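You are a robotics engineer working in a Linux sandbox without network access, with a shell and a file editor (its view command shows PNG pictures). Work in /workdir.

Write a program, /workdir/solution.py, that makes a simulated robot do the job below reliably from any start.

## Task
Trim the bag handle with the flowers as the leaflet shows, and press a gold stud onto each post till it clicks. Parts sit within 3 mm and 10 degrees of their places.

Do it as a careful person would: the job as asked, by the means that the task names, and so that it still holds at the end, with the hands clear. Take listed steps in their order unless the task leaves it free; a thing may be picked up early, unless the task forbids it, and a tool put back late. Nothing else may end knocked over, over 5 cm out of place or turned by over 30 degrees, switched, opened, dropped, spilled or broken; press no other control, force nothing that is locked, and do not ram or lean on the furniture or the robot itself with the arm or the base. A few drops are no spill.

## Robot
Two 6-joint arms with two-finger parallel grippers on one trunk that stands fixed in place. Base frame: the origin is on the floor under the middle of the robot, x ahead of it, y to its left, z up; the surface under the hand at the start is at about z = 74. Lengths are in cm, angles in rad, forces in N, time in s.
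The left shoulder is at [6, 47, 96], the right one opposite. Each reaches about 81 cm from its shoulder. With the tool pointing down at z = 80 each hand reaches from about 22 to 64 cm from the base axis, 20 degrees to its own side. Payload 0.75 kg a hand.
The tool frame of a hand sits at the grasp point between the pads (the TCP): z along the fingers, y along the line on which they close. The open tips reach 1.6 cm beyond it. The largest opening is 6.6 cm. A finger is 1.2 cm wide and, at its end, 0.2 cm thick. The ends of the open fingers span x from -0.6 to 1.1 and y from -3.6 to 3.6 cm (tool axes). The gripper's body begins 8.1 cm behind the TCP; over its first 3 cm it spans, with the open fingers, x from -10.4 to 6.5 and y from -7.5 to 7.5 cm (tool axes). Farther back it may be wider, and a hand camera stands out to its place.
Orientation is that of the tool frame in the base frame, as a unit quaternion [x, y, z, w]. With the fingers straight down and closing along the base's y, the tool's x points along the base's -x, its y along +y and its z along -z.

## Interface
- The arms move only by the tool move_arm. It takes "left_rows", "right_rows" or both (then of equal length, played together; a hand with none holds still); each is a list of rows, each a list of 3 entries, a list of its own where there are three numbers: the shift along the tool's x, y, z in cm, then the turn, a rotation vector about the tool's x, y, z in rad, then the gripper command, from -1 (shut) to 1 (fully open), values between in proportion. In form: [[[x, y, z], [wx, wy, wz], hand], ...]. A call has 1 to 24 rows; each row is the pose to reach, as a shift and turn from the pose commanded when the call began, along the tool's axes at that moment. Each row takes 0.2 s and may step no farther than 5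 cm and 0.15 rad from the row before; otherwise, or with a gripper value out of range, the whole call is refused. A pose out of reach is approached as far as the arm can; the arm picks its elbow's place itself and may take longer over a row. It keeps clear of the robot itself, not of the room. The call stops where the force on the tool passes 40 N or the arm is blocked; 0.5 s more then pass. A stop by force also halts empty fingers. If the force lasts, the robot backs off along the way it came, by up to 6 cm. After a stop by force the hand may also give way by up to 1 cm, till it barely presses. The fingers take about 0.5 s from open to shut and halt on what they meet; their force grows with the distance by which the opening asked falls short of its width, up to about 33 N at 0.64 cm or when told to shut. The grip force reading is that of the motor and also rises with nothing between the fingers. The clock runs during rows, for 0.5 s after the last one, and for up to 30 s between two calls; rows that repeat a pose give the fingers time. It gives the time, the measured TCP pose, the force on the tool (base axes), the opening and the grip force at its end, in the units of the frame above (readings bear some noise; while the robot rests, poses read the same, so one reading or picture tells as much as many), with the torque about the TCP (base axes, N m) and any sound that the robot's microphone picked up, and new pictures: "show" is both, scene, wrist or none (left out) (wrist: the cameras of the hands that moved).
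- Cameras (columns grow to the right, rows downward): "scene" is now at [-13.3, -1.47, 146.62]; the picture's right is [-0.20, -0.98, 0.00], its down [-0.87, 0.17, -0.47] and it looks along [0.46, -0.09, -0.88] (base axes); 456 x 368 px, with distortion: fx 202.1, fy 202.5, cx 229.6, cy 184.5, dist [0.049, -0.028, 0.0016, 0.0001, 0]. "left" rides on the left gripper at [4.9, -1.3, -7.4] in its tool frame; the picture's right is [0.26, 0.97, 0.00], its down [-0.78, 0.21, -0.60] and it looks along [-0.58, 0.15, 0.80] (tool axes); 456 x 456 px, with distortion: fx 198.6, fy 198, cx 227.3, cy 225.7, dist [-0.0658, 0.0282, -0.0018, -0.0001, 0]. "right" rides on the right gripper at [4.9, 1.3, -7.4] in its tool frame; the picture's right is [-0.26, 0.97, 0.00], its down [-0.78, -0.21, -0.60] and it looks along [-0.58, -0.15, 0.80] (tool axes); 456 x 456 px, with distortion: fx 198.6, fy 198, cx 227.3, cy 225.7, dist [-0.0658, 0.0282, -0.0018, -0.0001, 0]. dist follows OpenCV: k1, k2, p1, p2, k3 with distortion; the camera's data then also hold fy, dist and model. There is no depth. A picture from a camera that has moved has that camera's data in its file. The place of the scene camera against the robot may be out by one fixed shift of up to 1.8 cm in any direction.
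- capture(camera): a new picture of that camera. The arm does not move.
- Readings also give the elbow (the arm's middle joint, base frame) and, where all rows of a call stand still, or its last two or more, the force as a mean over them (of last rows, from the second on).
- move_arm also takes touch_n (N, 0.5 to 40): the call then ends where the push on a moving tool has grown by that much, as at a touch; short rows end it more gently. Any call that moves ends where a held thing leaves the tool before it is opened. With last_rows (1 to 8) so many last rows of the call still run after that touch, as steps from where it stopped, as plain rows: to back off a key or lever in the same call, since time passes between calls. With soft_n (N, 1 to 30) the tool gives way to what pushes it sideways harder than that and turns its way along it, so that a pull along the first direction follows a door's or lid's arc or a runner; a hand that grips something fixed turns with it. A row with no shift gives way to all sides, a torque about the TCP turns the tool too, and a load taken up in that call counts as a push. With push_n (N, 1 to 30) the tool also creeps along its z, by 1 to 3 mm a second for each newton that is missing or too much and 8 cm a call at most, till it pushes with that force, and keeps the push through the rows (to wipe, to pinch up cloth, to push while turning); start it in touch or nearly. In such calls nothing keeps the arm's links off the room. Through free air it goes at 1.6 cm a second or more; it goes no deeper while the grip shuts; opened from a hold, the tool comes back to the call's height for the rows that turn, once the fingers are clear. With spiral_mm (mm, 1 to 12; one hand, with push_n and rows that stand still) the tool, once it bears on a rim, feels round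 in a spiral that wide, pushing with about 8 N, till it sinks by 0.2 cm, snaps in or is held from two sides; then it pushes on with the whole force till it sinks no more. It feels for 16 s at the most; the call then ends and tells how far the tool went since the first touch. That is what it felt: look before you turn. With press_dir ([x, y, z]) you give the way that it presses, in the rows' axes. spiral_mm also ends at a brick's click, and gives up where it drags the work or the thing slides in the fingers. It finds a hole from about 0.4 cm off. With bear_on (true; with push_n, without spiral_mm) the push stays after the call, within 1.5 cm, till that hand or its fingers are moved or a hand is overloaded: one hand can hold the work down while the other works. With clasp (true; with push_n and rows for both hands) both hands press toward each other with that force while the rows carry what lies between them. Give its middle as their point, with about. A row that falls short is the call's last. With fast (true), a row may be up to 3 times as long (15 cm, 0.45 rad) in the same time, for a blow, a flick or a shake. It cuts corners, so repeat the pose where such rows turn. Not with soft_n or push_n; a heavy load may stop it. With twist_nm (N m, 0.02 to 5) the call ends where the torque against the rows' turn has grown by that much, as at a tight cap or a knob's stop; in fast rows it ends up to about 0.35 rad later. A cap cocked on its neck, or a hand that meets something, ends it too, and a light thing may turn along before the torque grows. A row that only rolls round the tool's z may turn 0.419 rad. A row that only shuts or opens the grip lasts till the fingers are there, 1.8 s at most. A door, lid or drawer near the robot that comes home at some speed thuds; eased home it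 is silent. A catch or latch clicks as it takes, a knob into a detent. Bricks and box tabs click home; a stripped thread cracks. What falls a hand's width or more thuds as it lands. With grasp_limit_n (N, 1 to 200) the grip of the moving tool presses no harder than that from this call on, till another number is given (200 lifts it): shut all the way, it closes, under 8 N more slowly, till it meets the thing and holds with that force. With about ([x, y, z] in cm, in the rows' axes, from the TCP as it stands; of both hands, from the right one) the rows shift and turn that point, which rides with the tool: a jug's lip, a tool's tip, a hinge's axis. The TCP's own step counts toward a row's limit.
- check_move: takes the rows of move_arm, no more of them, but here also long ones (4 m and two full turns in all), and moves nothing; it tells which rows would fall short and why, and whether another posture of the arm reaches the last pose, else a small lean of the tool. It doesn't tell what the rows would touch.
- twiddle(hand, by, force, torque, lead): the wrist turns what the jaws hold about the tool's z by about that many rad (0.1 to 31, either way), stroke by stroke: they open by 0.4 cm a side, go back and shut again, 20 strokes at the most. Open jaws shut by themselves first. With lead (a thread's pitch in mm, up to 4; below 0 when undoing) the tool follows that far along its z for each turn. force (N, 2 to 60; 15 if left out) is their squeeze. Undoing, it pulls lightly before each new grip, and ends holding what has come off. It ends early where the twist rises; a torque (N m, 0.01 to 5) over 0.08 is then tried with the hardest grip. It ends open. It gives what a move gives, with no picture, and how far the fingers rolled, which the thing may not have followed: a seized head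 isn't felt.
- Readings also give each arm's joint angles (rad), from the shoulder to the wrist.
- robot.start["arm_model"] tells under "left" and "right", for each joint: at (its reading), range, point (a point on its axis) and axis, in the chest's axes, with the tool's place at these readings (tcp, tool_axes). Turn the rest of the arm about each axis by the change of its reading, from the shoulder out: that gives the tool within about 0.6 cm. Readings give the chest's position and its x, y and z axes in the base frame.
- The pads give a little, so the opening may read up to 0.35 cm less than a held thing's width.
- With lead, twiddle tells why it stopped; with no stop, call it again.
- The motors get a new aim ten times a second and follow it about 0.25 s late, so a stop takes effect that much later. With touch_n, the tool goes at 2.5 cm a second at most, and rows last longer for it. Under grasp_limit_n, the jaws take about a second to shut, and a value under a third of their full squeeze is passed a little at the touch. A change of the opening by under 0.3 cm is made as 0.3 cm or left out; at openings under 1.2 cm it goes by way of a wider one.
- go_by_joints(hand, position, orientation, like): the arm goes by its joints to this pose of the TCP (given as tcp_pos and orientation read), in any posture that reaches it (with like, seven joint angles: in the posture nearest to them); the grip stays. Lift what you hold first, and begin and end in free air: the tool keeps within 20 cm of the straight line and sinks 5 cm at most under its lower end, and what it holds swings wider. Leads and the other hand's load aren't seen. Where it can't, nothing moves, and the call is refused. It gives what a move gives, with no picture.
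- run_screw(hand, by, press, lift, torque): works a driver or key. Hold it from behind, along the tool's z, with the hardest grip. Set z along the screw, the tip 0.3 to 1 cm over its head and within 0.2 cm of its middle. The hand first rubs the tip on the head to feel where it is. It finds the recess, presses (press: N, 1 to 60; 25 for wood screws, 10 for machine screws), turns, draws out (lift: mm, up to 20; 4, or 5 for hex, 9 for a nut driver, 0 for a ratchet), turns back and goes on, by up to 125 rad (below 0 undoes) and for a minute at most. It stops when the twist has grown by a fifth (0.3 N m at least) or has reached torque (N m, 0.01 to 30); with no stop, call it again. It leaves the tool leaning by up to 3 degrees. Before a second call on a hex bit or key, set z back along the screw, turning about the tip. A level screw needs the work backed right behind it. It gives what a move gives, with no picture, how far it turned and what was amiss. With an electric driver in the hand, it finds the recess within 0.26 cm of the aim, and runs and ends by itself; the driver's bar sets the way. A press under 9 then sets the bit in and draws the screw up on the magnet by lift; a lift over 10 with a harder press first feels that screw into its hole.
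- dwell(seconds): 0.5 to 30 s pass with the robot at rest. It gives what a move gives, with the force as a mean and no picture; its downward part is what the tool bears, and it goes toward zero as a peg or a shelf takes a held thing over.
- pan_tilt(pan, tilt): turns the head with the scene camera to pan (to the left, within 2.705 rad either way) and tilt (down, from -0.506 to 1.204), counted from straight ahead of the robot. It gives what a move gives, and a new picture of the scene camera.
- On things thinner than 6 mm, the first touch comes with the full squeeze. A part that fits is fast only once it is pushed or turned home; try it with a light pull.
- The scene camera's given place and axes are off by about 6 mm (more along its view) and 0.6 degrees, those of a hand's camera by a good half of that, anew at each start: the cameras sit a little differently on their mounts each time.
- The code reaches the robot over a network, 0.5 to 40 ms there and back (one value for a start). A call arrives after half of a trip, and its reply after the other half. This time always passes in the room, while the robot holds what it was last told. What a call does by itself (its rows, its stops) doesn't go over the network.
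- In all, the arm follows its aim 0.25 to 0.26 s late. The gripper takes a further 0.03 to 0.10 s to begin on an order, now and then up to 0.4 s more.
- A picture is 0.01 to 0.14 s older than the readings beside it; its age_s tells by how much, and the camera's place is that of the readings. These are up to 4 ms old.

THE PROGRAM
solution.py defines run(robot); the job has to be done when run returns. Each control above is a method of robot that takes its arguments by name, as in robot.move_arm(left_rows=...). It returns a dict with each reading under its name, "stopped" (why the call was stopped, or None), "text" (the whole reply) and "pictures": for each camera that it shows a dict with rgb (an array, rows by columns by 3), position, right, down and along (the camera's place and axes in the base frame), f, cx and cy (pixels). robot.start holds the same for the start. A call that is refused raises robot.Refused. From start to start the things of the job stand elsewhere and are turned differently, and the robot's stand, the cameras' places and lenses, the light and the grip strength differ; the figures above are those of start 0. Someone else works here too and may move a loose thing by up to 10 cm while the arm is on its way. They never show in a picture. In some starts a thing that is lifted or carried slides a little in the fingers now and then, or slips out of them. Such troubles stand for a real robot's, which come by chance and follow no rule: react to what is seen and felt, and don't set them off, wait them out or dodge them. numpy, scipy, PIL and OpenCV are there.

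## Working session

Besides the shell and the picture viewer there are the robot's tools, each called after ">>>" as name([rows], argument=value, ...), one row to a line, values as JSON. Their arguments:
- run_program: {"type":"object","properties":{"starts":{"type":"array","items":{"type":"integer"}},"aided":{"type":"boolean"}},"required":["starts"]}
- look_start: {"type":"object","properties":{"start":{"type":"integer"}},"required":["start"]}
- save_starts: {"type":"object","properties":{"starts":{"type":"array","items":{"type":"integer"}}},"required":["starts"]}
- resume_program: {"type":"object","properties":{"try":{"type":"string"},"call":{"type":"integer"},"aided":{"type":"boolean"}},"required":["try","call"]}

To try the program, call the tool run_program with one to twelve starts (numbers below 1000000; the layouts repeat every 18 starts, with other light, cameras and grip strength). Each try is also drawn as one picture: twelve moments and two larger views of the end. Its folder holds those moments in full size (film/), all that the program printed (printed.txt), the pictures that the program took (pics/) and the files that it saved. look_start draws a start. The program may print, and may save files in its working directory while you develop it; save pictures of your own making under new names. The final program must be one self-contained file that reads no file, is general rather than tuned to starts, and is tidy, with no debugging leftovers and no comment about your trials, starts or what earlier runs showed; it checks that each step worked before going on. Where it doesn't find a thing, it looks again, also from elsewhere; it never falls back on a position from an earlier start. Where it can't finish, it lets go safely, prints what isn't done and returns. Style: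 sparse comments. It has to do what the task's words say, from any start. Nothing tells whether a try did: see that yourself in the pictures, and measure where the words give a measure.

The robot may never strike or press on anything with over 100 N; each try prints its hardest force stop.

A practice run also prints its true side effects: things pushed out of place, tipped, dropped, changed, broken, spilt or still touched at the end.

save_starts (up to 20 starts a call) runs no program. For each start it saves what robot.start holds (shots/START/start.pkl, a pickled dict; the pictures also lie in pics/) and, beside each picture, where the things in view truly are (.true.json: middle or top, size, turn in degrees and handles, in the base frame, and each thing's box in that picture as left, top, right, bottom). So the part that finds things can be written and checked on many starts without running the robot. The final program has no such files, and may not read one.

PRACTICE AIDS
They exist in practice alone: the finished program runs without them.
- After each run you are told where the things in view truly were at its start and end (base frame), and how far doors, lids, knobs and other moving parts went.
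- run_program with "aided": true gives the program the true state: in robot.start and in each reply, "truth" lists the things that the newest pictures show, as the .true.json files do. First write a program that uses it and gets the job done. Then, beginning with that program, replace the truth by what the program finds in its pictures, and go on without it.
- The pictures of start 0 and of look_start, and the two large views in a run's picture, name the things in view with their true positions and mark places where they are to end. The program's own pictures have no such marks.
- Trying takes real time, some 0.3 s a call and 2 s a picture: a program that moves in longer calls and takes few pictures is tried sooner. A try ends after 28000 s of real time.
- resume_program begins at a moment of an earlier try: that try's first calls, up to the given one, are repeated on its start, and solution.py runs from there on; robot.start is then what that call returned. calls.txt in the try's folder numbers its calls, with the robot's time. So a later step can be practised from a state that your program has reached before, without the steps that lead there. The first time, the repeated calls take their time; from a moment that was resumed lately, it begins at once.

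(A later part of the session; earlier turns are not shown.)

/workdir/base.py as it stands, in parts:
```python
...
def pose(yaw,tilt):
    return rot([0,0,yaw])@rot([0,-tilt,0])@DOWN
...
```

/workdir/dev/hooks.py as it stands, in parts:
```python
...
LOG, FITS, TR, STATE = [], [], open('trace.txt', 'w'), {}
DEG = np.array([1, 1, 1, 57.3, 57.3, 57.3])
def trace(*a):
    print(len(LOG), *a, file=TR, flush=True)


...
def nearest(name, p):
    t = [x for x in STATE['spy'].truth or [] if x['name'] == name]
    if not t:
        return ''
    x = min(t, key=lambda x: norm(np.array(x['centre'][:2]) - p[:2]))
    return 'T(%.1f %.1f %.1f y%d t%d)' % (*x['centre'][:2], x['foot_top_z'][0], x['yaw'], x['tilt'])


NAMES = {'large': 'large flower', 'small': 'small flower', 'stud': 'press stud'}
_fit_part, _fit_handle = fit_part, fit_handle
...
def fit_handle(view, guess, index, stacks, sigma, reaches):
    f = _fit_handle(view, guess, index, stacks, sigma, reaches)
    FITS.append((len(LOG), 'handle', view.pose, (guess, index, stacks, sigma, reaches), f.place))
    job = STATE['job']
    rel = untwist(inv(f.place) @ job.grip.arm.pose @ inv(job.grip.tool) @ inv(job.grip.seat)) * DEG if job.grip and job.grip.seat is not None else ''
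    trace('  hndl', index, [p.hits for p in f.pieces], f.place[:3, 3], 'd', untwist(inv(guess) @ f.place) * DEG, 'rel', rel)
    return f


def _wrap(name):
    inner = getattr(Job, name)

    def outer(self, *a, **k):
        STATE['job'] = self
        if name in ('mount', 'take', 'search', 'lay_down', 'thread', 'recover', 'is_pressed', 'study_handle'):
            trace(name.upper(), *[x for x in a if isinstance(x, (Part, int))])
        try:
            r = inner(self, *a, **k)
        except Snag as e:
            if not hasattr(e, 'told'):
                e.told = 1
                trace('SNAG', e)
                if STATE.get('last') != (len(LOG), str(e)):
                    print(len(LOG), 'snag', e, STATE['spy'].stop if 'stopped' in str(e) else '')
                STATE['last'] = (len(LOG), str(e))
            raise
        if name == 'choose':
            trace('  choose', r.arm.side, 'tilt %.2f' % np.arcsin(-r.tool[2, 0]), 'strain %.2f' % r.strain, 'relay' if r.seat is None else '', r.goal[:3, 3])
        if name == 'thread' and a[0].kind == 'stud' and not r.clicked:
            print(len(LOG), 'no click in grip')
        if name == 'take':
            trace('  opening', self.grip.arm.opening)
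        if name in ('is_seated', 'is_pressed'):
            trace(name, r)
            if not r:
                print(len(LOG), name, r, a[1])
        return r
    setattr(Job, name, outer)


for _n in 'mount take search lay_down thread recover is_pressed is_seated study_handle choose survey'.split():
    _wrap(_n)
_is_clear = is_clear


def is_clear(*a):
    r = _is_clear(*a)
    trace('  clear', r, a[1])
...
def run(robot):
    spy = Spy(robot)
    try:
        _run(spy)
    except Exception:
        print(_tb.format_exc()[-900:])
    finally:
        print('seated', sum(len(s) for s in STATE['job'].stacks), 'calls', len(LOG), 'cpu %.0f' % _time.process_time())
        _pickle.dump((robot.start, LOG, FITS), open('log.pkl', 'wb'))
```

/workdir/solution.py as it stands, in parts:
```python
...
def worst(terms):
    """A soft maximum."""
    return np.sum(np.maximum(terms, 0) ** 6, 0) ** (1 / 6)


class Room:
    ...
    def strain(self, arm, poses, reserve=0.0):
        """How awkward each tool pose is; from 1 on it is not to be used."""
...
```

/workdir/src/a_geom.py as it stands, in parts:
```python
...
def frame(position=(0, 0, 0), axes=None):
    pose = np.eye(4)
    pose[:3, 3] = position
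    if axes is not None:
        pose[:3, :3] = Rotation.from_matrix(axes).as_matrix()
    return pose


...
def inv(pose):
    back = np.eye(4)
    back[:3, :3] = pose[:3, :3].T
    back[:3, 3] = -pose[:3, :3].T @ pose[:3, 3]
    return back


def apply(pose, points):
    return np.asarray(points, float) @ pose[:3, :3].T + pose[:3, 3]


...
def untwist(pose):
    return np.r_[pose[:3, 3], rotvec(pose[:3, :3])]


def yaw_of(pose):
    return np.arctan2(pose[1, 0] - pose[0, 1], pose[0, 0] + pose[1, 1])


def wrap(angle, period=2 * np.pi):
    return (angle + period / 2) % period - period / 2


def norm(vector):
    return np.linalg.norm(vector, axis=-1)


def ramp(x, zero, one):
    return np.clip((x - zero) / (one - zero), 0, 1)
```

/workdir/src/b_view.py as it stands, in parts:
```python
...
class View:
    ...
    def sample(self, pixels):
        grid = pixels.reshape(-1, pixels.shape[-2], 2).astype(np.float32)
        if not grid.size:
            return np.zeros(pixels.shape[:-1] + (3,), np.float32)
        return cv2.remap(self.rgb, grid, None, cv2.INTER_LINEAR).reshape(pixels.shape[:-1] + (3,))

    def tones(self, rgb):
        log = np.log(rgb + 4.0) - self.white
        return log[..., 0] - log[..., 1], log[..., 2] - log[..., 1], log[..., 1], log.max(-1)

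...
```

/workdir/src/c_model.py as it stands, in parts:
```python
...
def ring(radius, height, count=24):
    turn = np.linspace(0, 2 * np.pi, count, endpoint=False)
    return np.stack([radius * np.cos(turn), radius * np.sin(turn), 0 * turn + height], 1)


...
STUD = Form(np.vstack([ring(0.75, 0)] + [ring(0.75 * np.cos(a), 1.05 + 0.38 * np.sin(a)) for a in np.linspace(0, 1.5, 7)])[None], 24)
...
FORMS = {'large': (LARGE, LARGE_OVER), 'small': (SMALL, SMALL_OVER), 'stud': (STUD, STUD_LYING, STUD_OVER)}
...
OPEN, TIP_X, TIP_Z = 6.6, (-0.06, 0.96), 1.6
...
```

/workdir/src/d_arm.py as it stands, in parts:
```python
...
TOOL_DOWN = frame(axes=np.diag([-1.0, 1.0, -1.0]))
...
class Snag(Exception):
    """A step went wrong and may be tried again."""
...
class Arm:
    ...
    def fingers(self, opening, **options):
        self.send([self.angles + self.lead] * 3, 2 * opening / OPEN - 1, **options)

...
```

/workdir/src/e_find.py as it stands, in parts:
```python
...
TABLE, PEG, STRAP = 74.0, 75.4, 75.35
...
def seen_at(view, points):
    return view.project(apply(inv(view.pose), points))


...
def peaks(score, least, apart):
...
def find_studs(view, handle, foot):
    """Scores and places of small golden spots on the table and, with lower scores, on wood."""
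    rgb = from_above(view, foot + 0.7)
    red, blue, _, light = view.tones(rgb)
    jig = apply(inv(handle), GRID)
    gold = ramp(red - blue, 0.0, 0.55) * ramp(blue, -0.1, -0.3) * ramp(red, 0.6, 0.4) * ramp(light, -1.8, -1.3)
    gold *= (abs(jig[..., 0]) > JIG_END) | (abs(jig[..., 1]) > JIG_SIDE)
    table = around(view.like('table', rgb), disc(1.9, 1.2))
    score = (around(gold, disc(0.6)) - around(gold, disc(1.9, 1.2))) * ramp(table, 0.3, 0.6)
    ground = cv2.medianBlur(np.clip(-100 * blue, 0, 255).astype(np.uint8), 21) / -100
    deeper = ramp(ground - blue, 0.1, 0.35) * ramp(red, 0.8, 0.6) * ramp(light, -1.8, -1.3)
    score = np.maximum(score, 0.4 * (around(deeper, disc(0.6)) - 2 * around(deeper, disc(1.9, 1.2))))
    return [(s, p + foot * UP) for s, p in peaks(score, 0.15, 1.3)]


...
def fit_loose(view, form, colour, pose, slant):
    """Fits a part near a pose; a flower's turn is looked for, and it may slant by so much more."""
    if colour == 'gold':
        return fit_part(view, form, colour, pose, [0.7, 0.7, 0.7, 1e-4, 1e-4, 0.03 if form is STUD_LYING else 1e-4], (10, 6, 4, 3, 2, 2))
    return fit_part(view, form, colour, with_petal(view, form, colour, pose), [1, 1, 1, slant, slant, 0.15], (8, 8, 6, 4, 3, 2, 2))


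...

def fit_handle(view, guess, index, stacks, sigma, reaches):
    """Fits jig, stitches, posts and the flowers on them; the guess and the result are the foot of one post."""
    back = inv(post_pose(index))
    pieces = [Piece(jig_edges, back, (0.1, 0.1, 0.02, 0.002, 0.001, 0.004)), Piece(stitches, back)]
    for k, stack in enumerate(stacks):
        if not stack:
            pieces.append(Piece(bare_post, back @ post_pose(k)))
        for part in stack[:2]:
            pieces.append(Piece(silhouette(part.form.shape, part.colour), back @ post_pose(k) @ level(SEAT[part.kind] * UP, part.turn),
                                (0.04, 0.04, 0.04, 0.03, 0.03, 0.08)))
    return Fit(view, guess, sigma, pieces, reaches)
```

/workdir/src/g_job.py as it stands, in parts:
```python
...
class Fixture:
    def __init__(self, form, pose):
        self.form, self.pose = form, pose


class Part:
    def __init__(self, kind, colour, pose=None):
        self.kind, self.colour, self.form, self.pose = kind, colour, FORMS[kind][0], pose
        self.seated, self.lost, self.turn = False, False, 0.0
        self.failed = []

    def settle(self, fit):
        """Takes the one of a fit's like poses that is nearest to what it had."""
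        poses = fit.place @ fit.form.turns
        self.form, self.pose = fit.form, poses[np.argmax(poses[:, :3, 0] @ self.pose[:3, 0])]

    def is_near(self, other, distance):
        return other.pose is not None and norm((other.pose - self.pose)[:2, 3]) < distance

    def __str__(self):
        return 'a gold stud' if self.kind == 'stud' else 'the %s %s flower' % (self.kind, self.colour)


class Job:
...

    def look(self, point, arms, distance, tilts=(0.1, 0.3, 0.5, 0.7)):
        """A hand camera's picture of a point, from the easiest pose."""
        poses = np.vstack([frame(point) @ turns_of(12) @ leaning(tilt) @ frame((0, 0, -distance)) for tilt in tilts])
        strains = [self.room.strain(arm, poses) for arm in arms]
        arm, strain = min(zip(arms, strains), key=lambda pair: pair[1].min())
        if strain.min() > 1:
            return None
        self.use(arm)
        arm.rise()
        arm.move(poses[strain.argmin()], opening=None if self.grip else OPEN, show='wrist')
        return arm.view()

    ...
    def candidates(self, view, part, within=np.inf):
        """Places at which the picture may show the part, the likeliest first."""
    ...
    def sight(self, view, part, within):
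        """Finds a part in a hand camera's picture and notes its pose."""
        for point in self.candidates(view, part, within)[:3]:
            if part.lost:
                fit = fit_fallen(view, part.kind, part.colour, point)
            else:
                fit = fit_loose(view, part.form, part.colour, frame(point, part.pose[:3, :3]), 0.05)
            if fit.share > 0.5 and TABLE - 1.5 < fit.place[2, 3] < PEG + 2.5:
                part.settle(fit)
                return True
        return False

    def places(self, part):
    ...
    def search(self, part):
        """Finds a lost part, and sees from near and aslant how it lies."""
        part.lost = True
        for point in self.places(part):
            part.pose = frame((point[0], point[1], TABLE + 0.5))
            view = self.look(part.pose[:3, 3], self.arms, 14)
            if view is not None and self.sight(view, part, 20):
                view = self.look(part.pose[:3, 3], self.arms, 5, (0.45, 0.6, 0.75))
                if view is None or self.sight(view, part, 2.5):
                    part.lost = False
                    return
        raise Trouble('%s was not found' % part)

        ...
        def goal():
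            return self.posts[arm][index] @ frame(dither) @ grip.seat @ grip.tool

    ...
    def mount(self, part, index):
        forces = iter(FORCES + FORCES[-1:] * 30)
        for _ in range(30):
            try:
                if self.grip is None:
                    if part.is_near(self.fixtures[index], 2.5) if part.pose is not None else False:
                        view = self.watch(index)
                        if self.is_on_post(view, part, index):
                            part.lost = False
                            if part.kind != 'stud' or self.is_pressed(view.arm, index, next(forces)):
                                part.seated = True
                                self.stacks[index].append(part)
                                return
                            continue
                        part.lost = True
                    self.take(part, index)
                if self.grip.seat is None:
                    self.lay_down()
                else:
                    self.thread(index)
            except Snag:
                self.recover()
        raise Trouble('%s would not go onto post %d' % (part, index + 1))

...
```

View /workdir/v/a.png

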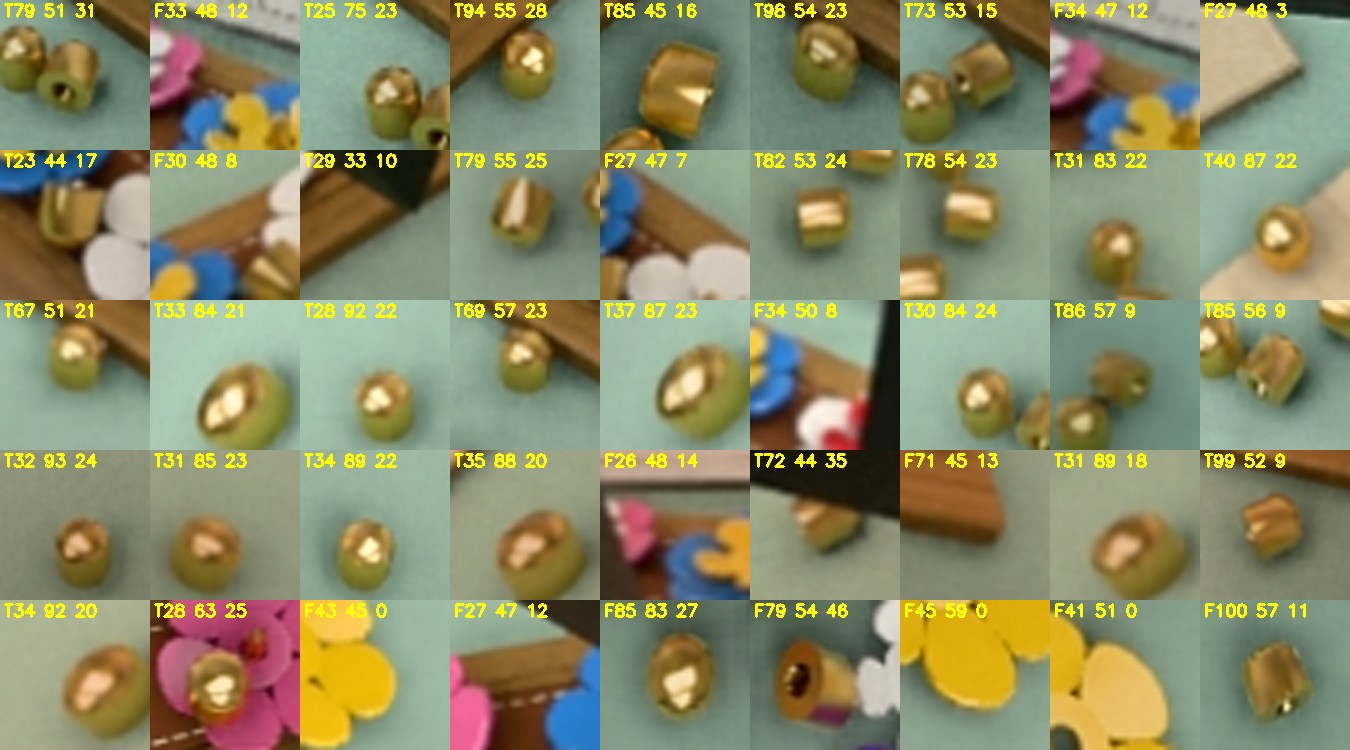

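```bash
cd /workdir && python3 - <<'E'
def sub(f,a,b):
    s=open(f).read(); assert s.count(a)==1,(f,a,s.count(a)); open(f,'w').write(s.replace(a,b))
a,b,c,d,e,g='src/a_geom.py src/b_view.py src/c_model.py src/d_arm.py src/e_find.py src/g_job.py'.split()
sub(e,"peaks(score, 0.15, 1.3)","peaks(score, 0.15, 1.7)")
sub(e,"""def fit_handle(""","""def is_sound(fit):
    \"\"\"Whether a fit is good and at a likely height; a stud also has to glint.\"\"\"
    if not TABLE - 1.5 < fit.place[2, 3] < PEG + 2.5:
        return False
    if fit.form not in FORMS['stud']:
        return fit.share > 0.5
    inside = apply(fit.place, np.vstack([ring(radius, 0.75, 12) for radius in (0.1, 0.3, 0.5)]))
    return fit.match > 0.5 and fit.view.tones(fit.view.sample(seen_at(fit.view, inside)))[3].std() > 0.04


def fit_handle(""")
sub(g,'''        """Finds a part in a hand camera's picture and notes its pose."""
        for point in self.candidates(view, part, within)[:3]:
            if part.lost:
                fit = fit_fallen(view, part.kind, part.colour, point)
            else:
                fit = fit_loose(view, part.form, part.colour, frame(point, part.pose[:3, :3]), 0.05)
            if fit.share > 0.5 and TABLE - 1.5 < fit.place[2, 3] < PEG + 2.5:
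                part.settle(fit)
                return True
        return False
''','''        """Finds a part in a hand camera's picture and notes its pose; for a lost one, pictures vote on how it lies."""
        for point in self.candidates(view, part, within)[:4]:
            if part.lost:
                fits = fits_fallen(view, part.kind, part.colour, point)
            else:
                fits = [fit_loose(view, part.form, part.colour, frame(point, part.pose[:3, :3]), 0.05)]
            scores = np.array([fit.match + 0.3 * fit.place[2, 2] + 0.03 * (fit.form is STUD) for fit in fits])
            if is_sound(fits[scores.argmax()]):
                if part.lost:
                    part.votes = scores = part.votes + scores
                part.settle(fits[scores.argmax()])
                return True
        return False
''')
sub(g,'''            part.pose = frame((point[0], point[1], TABLE + 0.5))
            view = self.look(part.pose[:3, 3], self.arms, 14)
            if view is not None and self.sight(view, part, 20):
                view = self.look(part.pose[:3, 3], self.arms, 5, (0.45, 0.6, 0.75))
                if view is None or self.sight(view, part, 2.5):
                    part.lost = False
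                    return
''','''            part.pose, part.votes = frame((point[0], point[1], TABLE + 0.5)), 0
            view = self.look(part.pose[:3, 3], self.arms, 14)
            if view is not None and self.sight(view, part, 20):
                view, seen, part.votes = None, [], 0
                for _ in range(2 if part.kind == 'stud' else 1):
                    view = self.look(part.pose[:3, 3], self.arms, 5, (0.45, 0.6, 0.75), view)
                    seen += [] if view is None else [self.sight(view, part, 2.5)]
                if any(seen) or not seen:
                    part.lost = False
                    return
''')
sub(g,'''tilts=(0.1, 0.3, 0.5, 0.7)):
        """A hand camera's picture of a point, from the easiest pose."""''','''tilts=(0.1, 0.3, 0.5, 0.7), unlike=None):
        """A hand camera's picture of a point, from the easiest pose and from another side than an earlier one."""''')
sub(g,"""        strains = [self.room.strain(arm, poses) for arm in arms]
""","""        alike = 0 if unlike is None else np.cos(yaw_of(unlike.tool @ TOOL_DOWN) - np.arctan2(poses[:, 1, 2], poses[:, 0, 2]))
        strains = [worst(self.room.strain(arm, poses), 0.95 * ramp(alike, 0.2, 0.9)) for arm in arms]
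""")
sub(g,"np.cos(yaw_of(unlike.tool @ TOOL_DOWN) - np.arctan2(poses[:, 1, 2], poses[:, 0, 2]))","poses[:, :3, 1] @ unlike.arm.pose[:3, 1]")
sub(g,"        if strain.min() > 1:\n            return None","        if strain.min() > 1.1:\n            return None")
sub(g,"self.failed = []","self.failed, self.votes = [], 0")
sub(g,"""                    if part.is_near(self.fixtures[index], 2.5) if part.pose is not None else False:
""","""                    if self.fixtures[index].is_near(part, 2.5):
""")
sub(g,'''        self.form, self.pose = form, pose


class Part:
    def __init__(self, kind, colour, pose=None):
        self.kind, self.colour, self.form, self.pose = kind, colour, FORMS[kind][0], pose
''','''        self.form, self.pose = form, pose

    def is_near(self, other, distance):
        return other.pose is not None and norm((other.pose - self.pose)[:2, 3]) < distance


class Part(Thing):
    def __init__(self, kind, colour, pose=None):
        super().__init__(FORMS[kind][0], pose)
        self.kind, self.colour = kind, colour
''')
sub(g,'''    def is_near(self, other, distance):
        return other.pose is not None and norm((other.pose - self.pose)[:2, 3]) < distance

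    def __str__''','''    def __str__''')
s=open(g).read().replace('Fixture','Thing'); open(g,'w').write(s)

h='dev/hooks.py'
s=open(h).read()
i,j=s.index('NAMES = {'),s.index('def fit_handle')
s=s[:i]+'''FN = {v: k for k, v in list(globals().items()) if isinstance(v, Form)}
NAMES = {f: n for k, n in (('large', 'large flower'), ('small', 'small flower'), ('stud', 'press stud')) for f in FORMS[k]}
_fit_part, _fit_handle, _fits_fallen = fit_part, fit_handle, fits_fallen


def fits_fallen(*a):
    STATE['quiet'] = True
    fits = _fits_fallen(*a)
    STATE['quiet'] = False
    best = [max([f for f in fits if f.form is form], key=lambda f: f.match) for form in FORMS[a[1]]]
    trace('  fallen', a[3], *['%s %.2f t%d y%d z%.1f |' % (FN[f.form], f.match, np.degrees(np.arccos(min(f.place[2, 2], 1))), np.degrees(yaw_of(f.place)), f.place[2, 3]) for f in best], nearest(NAMES[best[0].form], a[3]))
    return fits


def fit_part(view, form, colour, guess, sigma, reaches):
    f = _fit_part(view, form, colour, guess, sigma, reaches)
    if not STATE.get('quiet'):
        FITS.append((len(LOG), 'part', view.pose, (FN[form], colour, guess, sigma, reaches), f.place))
        trace('  part', FN[form], colour, 'sh %.2f' % f.share, f.place[:3, 3], 'd', untwist(inv(guess) @ f.place) * DEG, nearest(NAMES[form], f.place[:3, 3]))
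    return f


'''+s[j:]
s=s.replace("(guess, index, stacks, sigma, reaches)","(guess, index, [[(p.kind, p.colour, p.turn) for p in s] for s in stacks], sigma, reaches)")
i,j=s.index('def _wrap'),s.index('_is_clear =')
s=s[:i]+'''def _wrap(name):
    inner = getattr(Job, name)

    def outer(self, *a, **k):
        STATE['job'] = self
        if name in ('mount', 'take', 'search', 'lay_down', 'thread', 'recover', 'is_pressed', 'study_handle', 'straighten', 'true_up'):
            trace(name.upper(), *[x for x in a if isinstance(x, (Part, int))])
        if name == 'straighten':
            print(len(LOG), 'straighten', a[0].kind, a[1], '%.0f' % np.degrees(a[0].turn))
        try:
            r = inner(self, *a, **k)
        except Snag as e:
            if not hasattr(e, 'told'):
                e.told = 1
                trace('SNAG', e)
                if STATE.get('last') != (len(LOG), str(e)) and STATE.setdefault('n', 0) < 14:
                    STATE['n'] += 1
                    print(len(LOG), 'snag', e, STATE['spy'].stop[-34:] if 'stopped' in str(e) else '')
                STATE['last'] = (len(LOG), str(e))
            raise
        if name == 'choose':
            trace('  choose', r.arm.side, 'tilt %.2f' % np.arcsin(-r.tool[2, 0]), 'strain %.2f' % r.strain, 'flip' if r.roll else 'relay' if r.seat is None else '', r.goal[:3, 3])
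        if name == 'take':
            trace('  opening', self.grip.arm.opening)
        if name == 'search':
            print(len(LOG), 'found', FN[a[0].form], nearest(NAMES[a[0].form], a[0].pose[:3, 3]))
            trace('found', FN[a[0].form], a[0].pose[:3, 3], 'y%d' % np.degrees(yaw_of(a[0].pose)))
        if name in ('is_on_post', 'is_pressed'):
            trace(name, r, '%.1f' % np.degrees(a[1].turn) if name == 'is_on_post' else '')
            if not r:
                print(len(LOG), name, r, a[1])
        return r
    setattr(Job, name, outer)


for _n in 'mount take search lay_down thread recover is_pressed is_on_post study_handle choose survey straighten true_up watch'.split():
    _wrap(_n)
'''+s[j:]
s=s.replace("""        print('seated',""","""        try:
            verdict(spy)
        except Exception as e:
            print('no verdict', e)
        print('seated',""")
s+='''

def verdict(spy):
    seen = {}
    for _, _, r in LOG[-60:]:
        for t in r.get('truth') or []:
            if t['name'] in NAMES.values():
                seen[t['name'][0], round((t['centre'][1] - STATE['job'].room.handle[1, 3]) / 5.6), round((t['centre'][0] - STATE['job'].room.handle[0, 3]) / 4)] = t
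    out = []
    for n, per in (('l', 60), ('s', 72), ('p', 0)):
        ts = [seen.get((n, k, 0)) for k in (2, 1, 0, -1, -2)]
        out.append(' '.join('?' if t is None else '%d' % wrap(t['yaw'] + 90, per) + '!' * (t['tilt'] > 6) if per else '%.1f' % (t['centre'][2] - 76) for t in ts))
    print('END', ' | '.join(out))
'''
open(h,'w').write(s)
E
cat > dev/slips.py <<'E'


# forced drops: the fingers open at some point on the way
_send = Arm.send


def _dropping(self, commands, grip=None, **options):
    job = STATE.get('job')
    rng = STATE.setdefault('rng', np.random.default_rng(int(abs(self.robot.start['left_tcp_pos'][0] * 1000)) + 1))
    if job and job.grip and grip is None and self.grip < -0.9 and self.pose[2, 3] > 78 and not job.grip.roll:
        part = job.grip.part
        if not hasattr(part, 'fate'):
            part.fate = rng.choice([0, 0, 0, 1, 2]) if rng.random() < (0.7 if part.kind == 'stud' else 0.35) else -1
        part.fate -= 1
        if part.fate == -1:
            _send(self, commands[:max(1, int(len(commands) * rng.uniform(0.2, 1.0)))], show='none')
            self.fingers(min(self.opening + 1.2, OPEN))
            print(len(LOG), 'DROP', part.kind, (self.pose @ inv(job.grip.tool))[:3, 3])
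            trace('DROP')
            raise Snag('dropped')
    return _send(self, commands, grip, **options)


Arm.send = _dropping
E
./mk.sh dev/hooks.py dev/slips.py && python3 -m pyflakes solution.py 2>/dev/null | head
```

```text
(no output)
```

>>> run_program(starts=[0,1,10,13], aided=true)

```text
start 0: the program ran to its end; ended at 2022 s after 709 calls; force stops 0; side effects: none; picture: runs/023_start0/film.png
truly, at the start (base frame, cm): large flower middle [39.5, 27.3, 75.8], turned -39.0 degrees; large flower middle [31.6, 31.3, 75.8], turned -90.0 degrees; large flower middle [39.5, 19.3, 75.8], turned -22.0 degrees; large flower middle [31.4, 15.3, 75.8], turned -56.0 degrees; large flower middle [31.5, 23.3, 75.8], turned -73.0 degrees; small flower middle [40.3, -17.3, 75.8], turned -69.0 degrees; small flower middle [47.2, -20.2, 75.8], turned -18.0 degrees; small flower middle [39.9, -10.8, 75.8], turned -86.0 degrees; small flower middle [46.7, -13.6, 75.8], turned -35.0 degrees; small flower middle [40.8, -23.9, 75.8], turned -52.0 degrees; press stud middle [34.9, -2.8, 74.7], turned 52.0 degrees; press stud middle [33.7, -34.1, 74.7], turned 134.0 degrees; press stud middle [41.7, 1.9, 74.7], turned 91.0 degrees; press stud middle [60.6, 32.9, 74.7], turned -60.0 degrees; press stud middle [47.9, 8.4, 74.7], turned 30.0 degrees; small peg board middle [43.6, -17.1, 75.0], turned -86.0 degrees
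truly, at the end (base frame, cm): large flower middle [54.5, 13.3, 75.8], turned -90.0 degrees; large flower middle [54.5, 7.7, 75.8], turned -90.0 degrees; large flower middle [54.5, 2.1, 75.8], turned 30.0 degrees; large flower middle [54.6, -3.5, 75.8], turned -91.0 degrees; large flower middle [54.5, -9.1, 75.8], turned -148.0 degrees; press stud middle [57.8, 21.1, 75.7], turned -82.0 degrees; letter c stamp middle [42.4, -48.7, 76.0], turned -90.0 degrees; large peg board middle [34.9, 23.5, 75.0], turned -90.0 degrees; letter a stamp middle [42.4, -53.9, 76.0], turned -90.0 degrees; letter e stamp middle [48.6, -48.7, 76.0], turned -90.0 degrees; heart stamp middle [48.6, -53.9, 76.0], turned -90.0 degrees; letter m stamp middle [42.4, -59.1, 76.0], turned -90.0 degrees; type board middle [45.5, -56.5, 74.3], turned -90.0 degrees; small peg board middle [43.7, -17.3, 75.0], turned -86.0 degrees; letter l stamp middle [48.6, -59.1, 76.0], turned -90.0 degrees
36 DROP large [35.38  4.82 76.46]
36 snag dropped 
41 found LARGE T(35.1 3.8 74.0 y-104 t0)
181 DROP small [ 34.14 -10.63  77.85]
181 snag dropped 
187 found SMALL T(34.8 -12.2 74.0 y-3 t0)
268 DROP stud [54.13 13.64 78.16]
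268 snag dropped 
285 DROP stud [52.4   7.52 78.62]
285 snag dropped 
288 is_on_post False a gold stud
295 found STUD_LYING T(48.0 7.1 73.9 y83 t90)
328 found STUD_LYING T(36.0 3.9 73.8 y170 t90)
351 found STUD T(35.9 4.3 74.0 y31 t0)
375 is_pressed False 1
383 snag a gold stud has moved 
394 found STUD T(60.6 32.9 74.0 y-60 t0)
405 DROP stud [57.88 21.39 78.16]
405 snag dropped 
428 found STUD T(34.9 -2.8 74.0 y52 t0)
451 snag a gold stud has moved 
478 found STUD T(33.7 -34.1 74.0 y134 t0)
489 DROP stud [ 33.87 -19.36  77.79]
489 snag dropped 
501 found STUD T(34.1 -19.6 74.0 y127 t0)
525 is_pressed False 3
534 snag a gold stud has moved 
569 found STUD_LYING T(54.6 -3.5 76.1 y76 t0)
571 snag a gold stud has moved 
580 found STUD_LYING T(54.6 -3.5 76.1 y76 t0)
583 snag a gold stud has moved 
592 found STUD T(54.6 -3.5 76.1 y76 t0)
595 snag a gold stud has moved 
619 found STUD_OVER T(54.6 -3.5 76.1 y76 t0)
621 snag a gold stud has moved 
633 found STUD T(54.6 -3.5 76.1 y76 t0)
636 snag a gold stud has moved 
645 found STUD_LYING T(54.6 -3.5 76.1 y76 t0)
Stopped: a gold stud was not found. Not done: 1 studs.
END 0 0 0 -1 2 | 2 -30! 0 1 4 | 0.8 0.8 0.8 0.8 ?
seated 14 calls 709 cpu 240

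start 1: the program ran to its end; ended at 643 s after 283 calls; force stops 0; side effects: none; picture: runs/023_start1/film.png
truly, at the start (base frame, cm): large flower middle [35.5, 22.6, 75.8], turned -33.0 degrees; large flower middle [27.1, 25.7, 75.8], turned -84.0 degrees; large flower middle [36.4, 14.6, 75.8], turned -16.0 degrees; large flower middle [28.9, 9.8, 75.8], turned -50.0 degrees; large flower middle [28.0, 17.7, 75.8], turned -67.0 degrees; small flower middle [34.4, -28.9, 75.8], turned -76.0 degrees; small flower middle [40.8, -32.6, 75.8], turned -25.0 degrees; small flower middle [34.7, -22.4, 75.8], turned -93.0 degrees; small flower middle [41.2, -26.0, 75.8], turned -42.0 degrees; small flower middle [34.0, -35.5, 75.8], turned -59.0 degrees; press stud middle [32.6, -8.9, 74.7], turned -154.0 degrees; press stud middle [37.8, -11.6, 74.7], turned 28.0 degrees; press stud middle [24.4, -14.7, 74.7], turned 167.0 degrees; press stud middle [23.5, 2.2, 74.7], turned -49.0 degrees; press stud middle [27.5, -2.3, 74.7], turned 72.0 degrees; letter e stamp middle [43.6, -53.7, 76.0], turned -90.0 degrees
truly, at the end (base frame, cm): large flower middle [49.4, 8.2, 75.8], turned -29.0 degrees; large flower middle [49.5, 2.7, 75.8], turned 30.0 degrees; large flower middle [49.5, -2.9, 75.8], turned -30.0 degrees; large flower middle [49.5, -8.5, 75.8], turned -89.0 degrees; large flower middle [49.5, -14.1, 75.8], turned -90.0 degrees; small flower middle [49.5, 8.2, 76.1], turned -18.0 degrees; small flower middle [49.6, 2.7, 76.1], turned 54.0 degrees; small flower middle [39.9, -5.6, 74.4], turned -56.0 degrees; small flower middle [41.0, -26.3, 75.8], turned -42.0 degrees; small flower middle [33.8, -35.8, 75.8], turned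 -59.0 degrees; press stud middle [32.6, -8.9, 74.7], turned -154.0 degrees; press stud middle [37.8, -11.6, 74.7], turned 28.0 degrees; press stud middle [24.4, -14.7, 74.7], turned 167.0 degrees; small peg board middle [37.5, -29.3, 75.0], turned -93.0 degrees; letter c stamp middle [37.4, -53.7, 76.0], turned -90.0 degrees; letter e stamp middle [43.6, -53.7, 76.0], turned -90.0 degrees
48 DROP large [39.92  2.06 78.24]
48 snag dropped 
53 found LARGE_OVER T(39.7 6.0 74.0 y90 t173)
77 found LARGE T(36.1 3.9 74.0 y-17 t0)
104 snag the right arm was stopped ): the held thing left the tool; t
112 found LARGE T(40.9 10.9 73.5 y-46 t11)
124 snag the left arm was stopped : the held thing left the tool; th
127 is_on_post False the large white flower
129 found LARGE T(40.5 2.8 74.0 y-7 t0)
179 DROP large [29.6  13.51 78.23]
179 snag dropped 
185 found LARGE T(29.6 13.4 74.6 y-95 t0)
276 snag a pose is out of reach 
277 snag a pose is out of reach 
Stopped: the small red flower would not go onto post 3. Not done: the small red flower, the small pink flower, the small blue flower, 5 studs.
END 1 0 0 1 0 | 0 0 ? ? ? | ? ? ? ? ?
seated 7 calls 283 cpu 49

start 10: the program ran to its end; ended at 434 s after 181 calls; force stops 0; side effects: wj large yellow on the floor; picture: runs/023_start10/film.png
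truly, at the start (base frame, cm): large flower middle [47.1, 26.1, 75.8], turned -32.0 degrees; large flower middle [38.6, 29.1, 75.8], turned -83.0 degrees; large flower middle [48.1, 18.2, 75.8], turned -15.0 degrees; large flower middle [40.7, 13.2, 75.8], turned -49.0 degrees; large flower middle [39.6, 21.1, 75.8], turned -66.0 degrees; small flower middle [41.6, -18.1, 75.8], turned -84.0 degrees; small flower middle [47.5, -22.6, 75.8], turned -33.0 degrees; small flower middle [42.8, -11.7, 75.8], turned -101.0 degrees; small flower middle [48.8, -16.1, 75.8], turned -50.0 degrees; small flower middle [40.4, -24.6, 75.8], turned -67.0 degrees; press stud middle [33.6, -16.7, 74.7], turned -157.0 degrees; press stud middle [31.8, 17.3, 74.7], turned -67.0 degrees; press stud middle [41.2, -0.8, 74.7], turned -142.0 degrees; press stud middle [47.4, 6.7, 74.7], turned 178.0 degrees; small peg board middle [44.8, -18.7, 75.0], turned -101.0 degrees; large peg board middle [43.6, 21.7, 75.0], turned -83.0 degrees
truly, at the end (base frame, cm): large flower middle [59.4, 8.2, 75.8], turned -150.0 degrees; large flower middle [59.4, 2.6, 75.8], turned -150.0 degrees; large flower middle [59.4, -2.9, 75.8], turned -29.0 degrees; large flower middle [59.4, -8.6, 75.8], turned -90.0 degrees; large flower middle [29.5, -7.5, 0.4], turned -51.0 degrees; small flower middle [41.6, -18.1, 75.8], turned -84.0 degrees; small flower middle [47.5, -22.6, 75.8], turned -33.0 degrees; small flower middle [42.8, -11.7, 75.8], turned -101.0 degrees; small flower middle [48.8, -16.1, 75.8], turned -50.0 degrees; small flower middle [40.4, -24.6, 75.8], turned -67.0 degrees; press stud middle [33.6, -16.7, 74.7], turned -157.0 degrees; press stud middle [41.2, -0.8, 74.7], turned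 -142.0 degrees; large peg board middle [43.2, 22.0, 75.0], turned -82.0 degrees; letter c stamp middle [47.4, -53.7, 76.0], turned -90.0 degrees; small peg board middle [44.8, -18.7, 75.0], turned -101.0 degrees; letter a stamp middle [47.4, -58.9, 76.0], turned -90.0 degrees
17 DROP large [58.21  9.39 78.95]
17 snag dropped 
20 is_on_post False the large pink flower
22 found LARGE T(53.1 9.1 74.0 y-116 t0)
49 DROP large [35.84  8.09 78.25]
49 snag dropped 
54 found LARGE T(35.5 8.3 74.0 y-99 t0)
93 DROP large [37.5   8.69 78.02]
93 snag dropped 
98 found LARGE T(37.5 9.0 73.6 y-46 t10)
148 DROP large [35.11  1.46 78.18]
148 snag dropped 
Stopped: the large yellow flower was not found. Not done: the large yellow flower, the small white flower, the small yellow flower, the small red flower, the small pink flower, the small blue flower, 5 studs.
END 0 0 1 0 ? | ? ? ? ? ? | ? ? ? ? ?
seated 4 calls 181 cpu 30

start 13: the program ran to its end; ended at 1356 s after 568 calls; force stops 1, the hardest at 52 N; side effects: none; picture: runs/023_start13/film.png
truly, at the start (base frame, cm): large flower middle [41.9, 37.2, 75.8], turned -35.0 degrees; large flower middle [33.7, 40.7, 75.8], turned -86.0 degrees; large flower middle [42.5, 29.2, 75.8], turned -18.0 degrees; large flower middle [34.7, 24.7, 75.8], turned -52.0 degrees; large flower middle [34.2, 32.7, 75.8], turned -69.0 degrees; small flower middle [34.8, -11.9, 75.8], turned -79.0 degrees; small flower middle [41.1, -15.8, 75.8], turned -28.0 degrees; small flower middle [35.4, -5.4, 75.8], turned -96.0 degrees; small flower middle [41.7, -9.3, 75.8], turned -45.0 degrees; small flower middle [34.2, -18.5, 75.8], turned -62.0 degrees; press stud middle [38.0, 12.5, 74.7], turned 100.0 degrees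; press stud middle [25.9, -4.8, 74.7], turned -147.0 degrees; press stud middle [32.3, 51.7, 74.7], turned -179.0 degrees; press stud middle [36.7, 8.0, 74.7], turned -91.0 degrees; press stud middle [35.3, 17.5, 74.7], turned 131.0 degrees; small peg board middle [38.1, -12.2, 75.0], turned -96.0 degrees
truly, at the end (base frame, cm): large flower middle [49.6, 23.1, 75.8], turned -150.0 degrees; large flower middle [49.5, 17.5, 75.8], turned -152.0 degrees; large flower middle [49.5, 11.9, 75.8], turned -32.0 degrees; large flower middle [49.6, 6.3, 75.8], turned -36.0 degrees; large flower middle [49.6, 0.7, 75.8], turned -30.0 degrees; small flower middle [49.6, 23.0, 76.1], turned -91.0 degrees; small flower middle [49.6, 17.6, 76.1], turned 54.0 degrees; small flower middle [49.5, 6.3, 76.1], turned -169.0 degrees; small flower middle [49.7, 0.7, 76.1], turned -18.0 degrees; press stud middle [49.6, 0.7, 76.8], turned -71.0 degrees; press stud middle [49.6, 23.1, 76.8], turned 117.0 degrees; press stud middle [49.6, 17.5, 76.8], turned -138.0 degrees; letter c stamp middle [37.4, -38.7, 76.0], turned -90.0 degrees; letter a stamp middle [37.4, -43.9, 76.0], turned -90.0 degrees; large peg board middle [38.0, 33.4, 75.0], turned -86.0 degrees; letter m stamp middle [37.4, -49.1, 76.0], turned -90.0 degrees
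17 DROP large [48.88 23.87 78.94]
17 snag dropped 
20 is_on_post False the large pink flower
22 found LARGE T(45.3 23.4 74.0 y-11 t19)
69 DROP large [47.2  16.76 78.59]
69 snag dropped 
73 found LARGE T(41.1 16.7 74.0 y-15 t0)
134 snag the small white flower is not in the fingers 
142 found SMALL T(35.8 -11.7 75.4 y-81 t0)
215 snag the left arm was stopped : the held thing left the tool; th
222 found SMALL T(42.9 -7.3 75.4 y-43 t0)
232 DROP small [47.46  3.34 78.28]
232 snag dropped 
237 found SMALL T(43.0 2.8 74.0 y-108 t0)
285 DROP stud [36.33 44.49 77.89]
285 snag dropped 
292 found STUD_LYING T(36.3 48.6 73.7 y-167 t90)
314 found STUD T(30.7 4.5 74.0 y84 t0)
345 DROP stud [49.23 18.29 78.25]
345 snag dropped 
348 is_on_post False a gold stud
352 found STUD T(43.7 17.6 74.0 y-155 t0)
385 DROP stud [49.39 12.82 78.26]
385 snag dropped 
394 is_pressed False 2
403 snag a gold stud has moved 
431 found STUD T(43.0 2.2 74.0 y-107 t0)
443 DROP stud [49.7   7.5  78.25]
443 snag dropped 
446 is_on_post False a gold stud
451 found STUD_OVER T(44.8 10.1 74.0 y-101 t0)
465 snag the left arm was stopped : the force on the tool passed its
475 found STUD T(44.7 9.9 74.0 y-106 t0)
501 snag a gold stud has moved 
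509 found STUD T(25.9 -4.8 74.0 y-147 t0)
533 is_pressed False 4
542 is_pressed False 4
556 straighten small 1 -7
END 0 -2 -2 -6 0 | -1 0 0 -7 0 | 0.8 0.8 0.8 0.8 0.8
seated 15 calls 568 cpu 170
```

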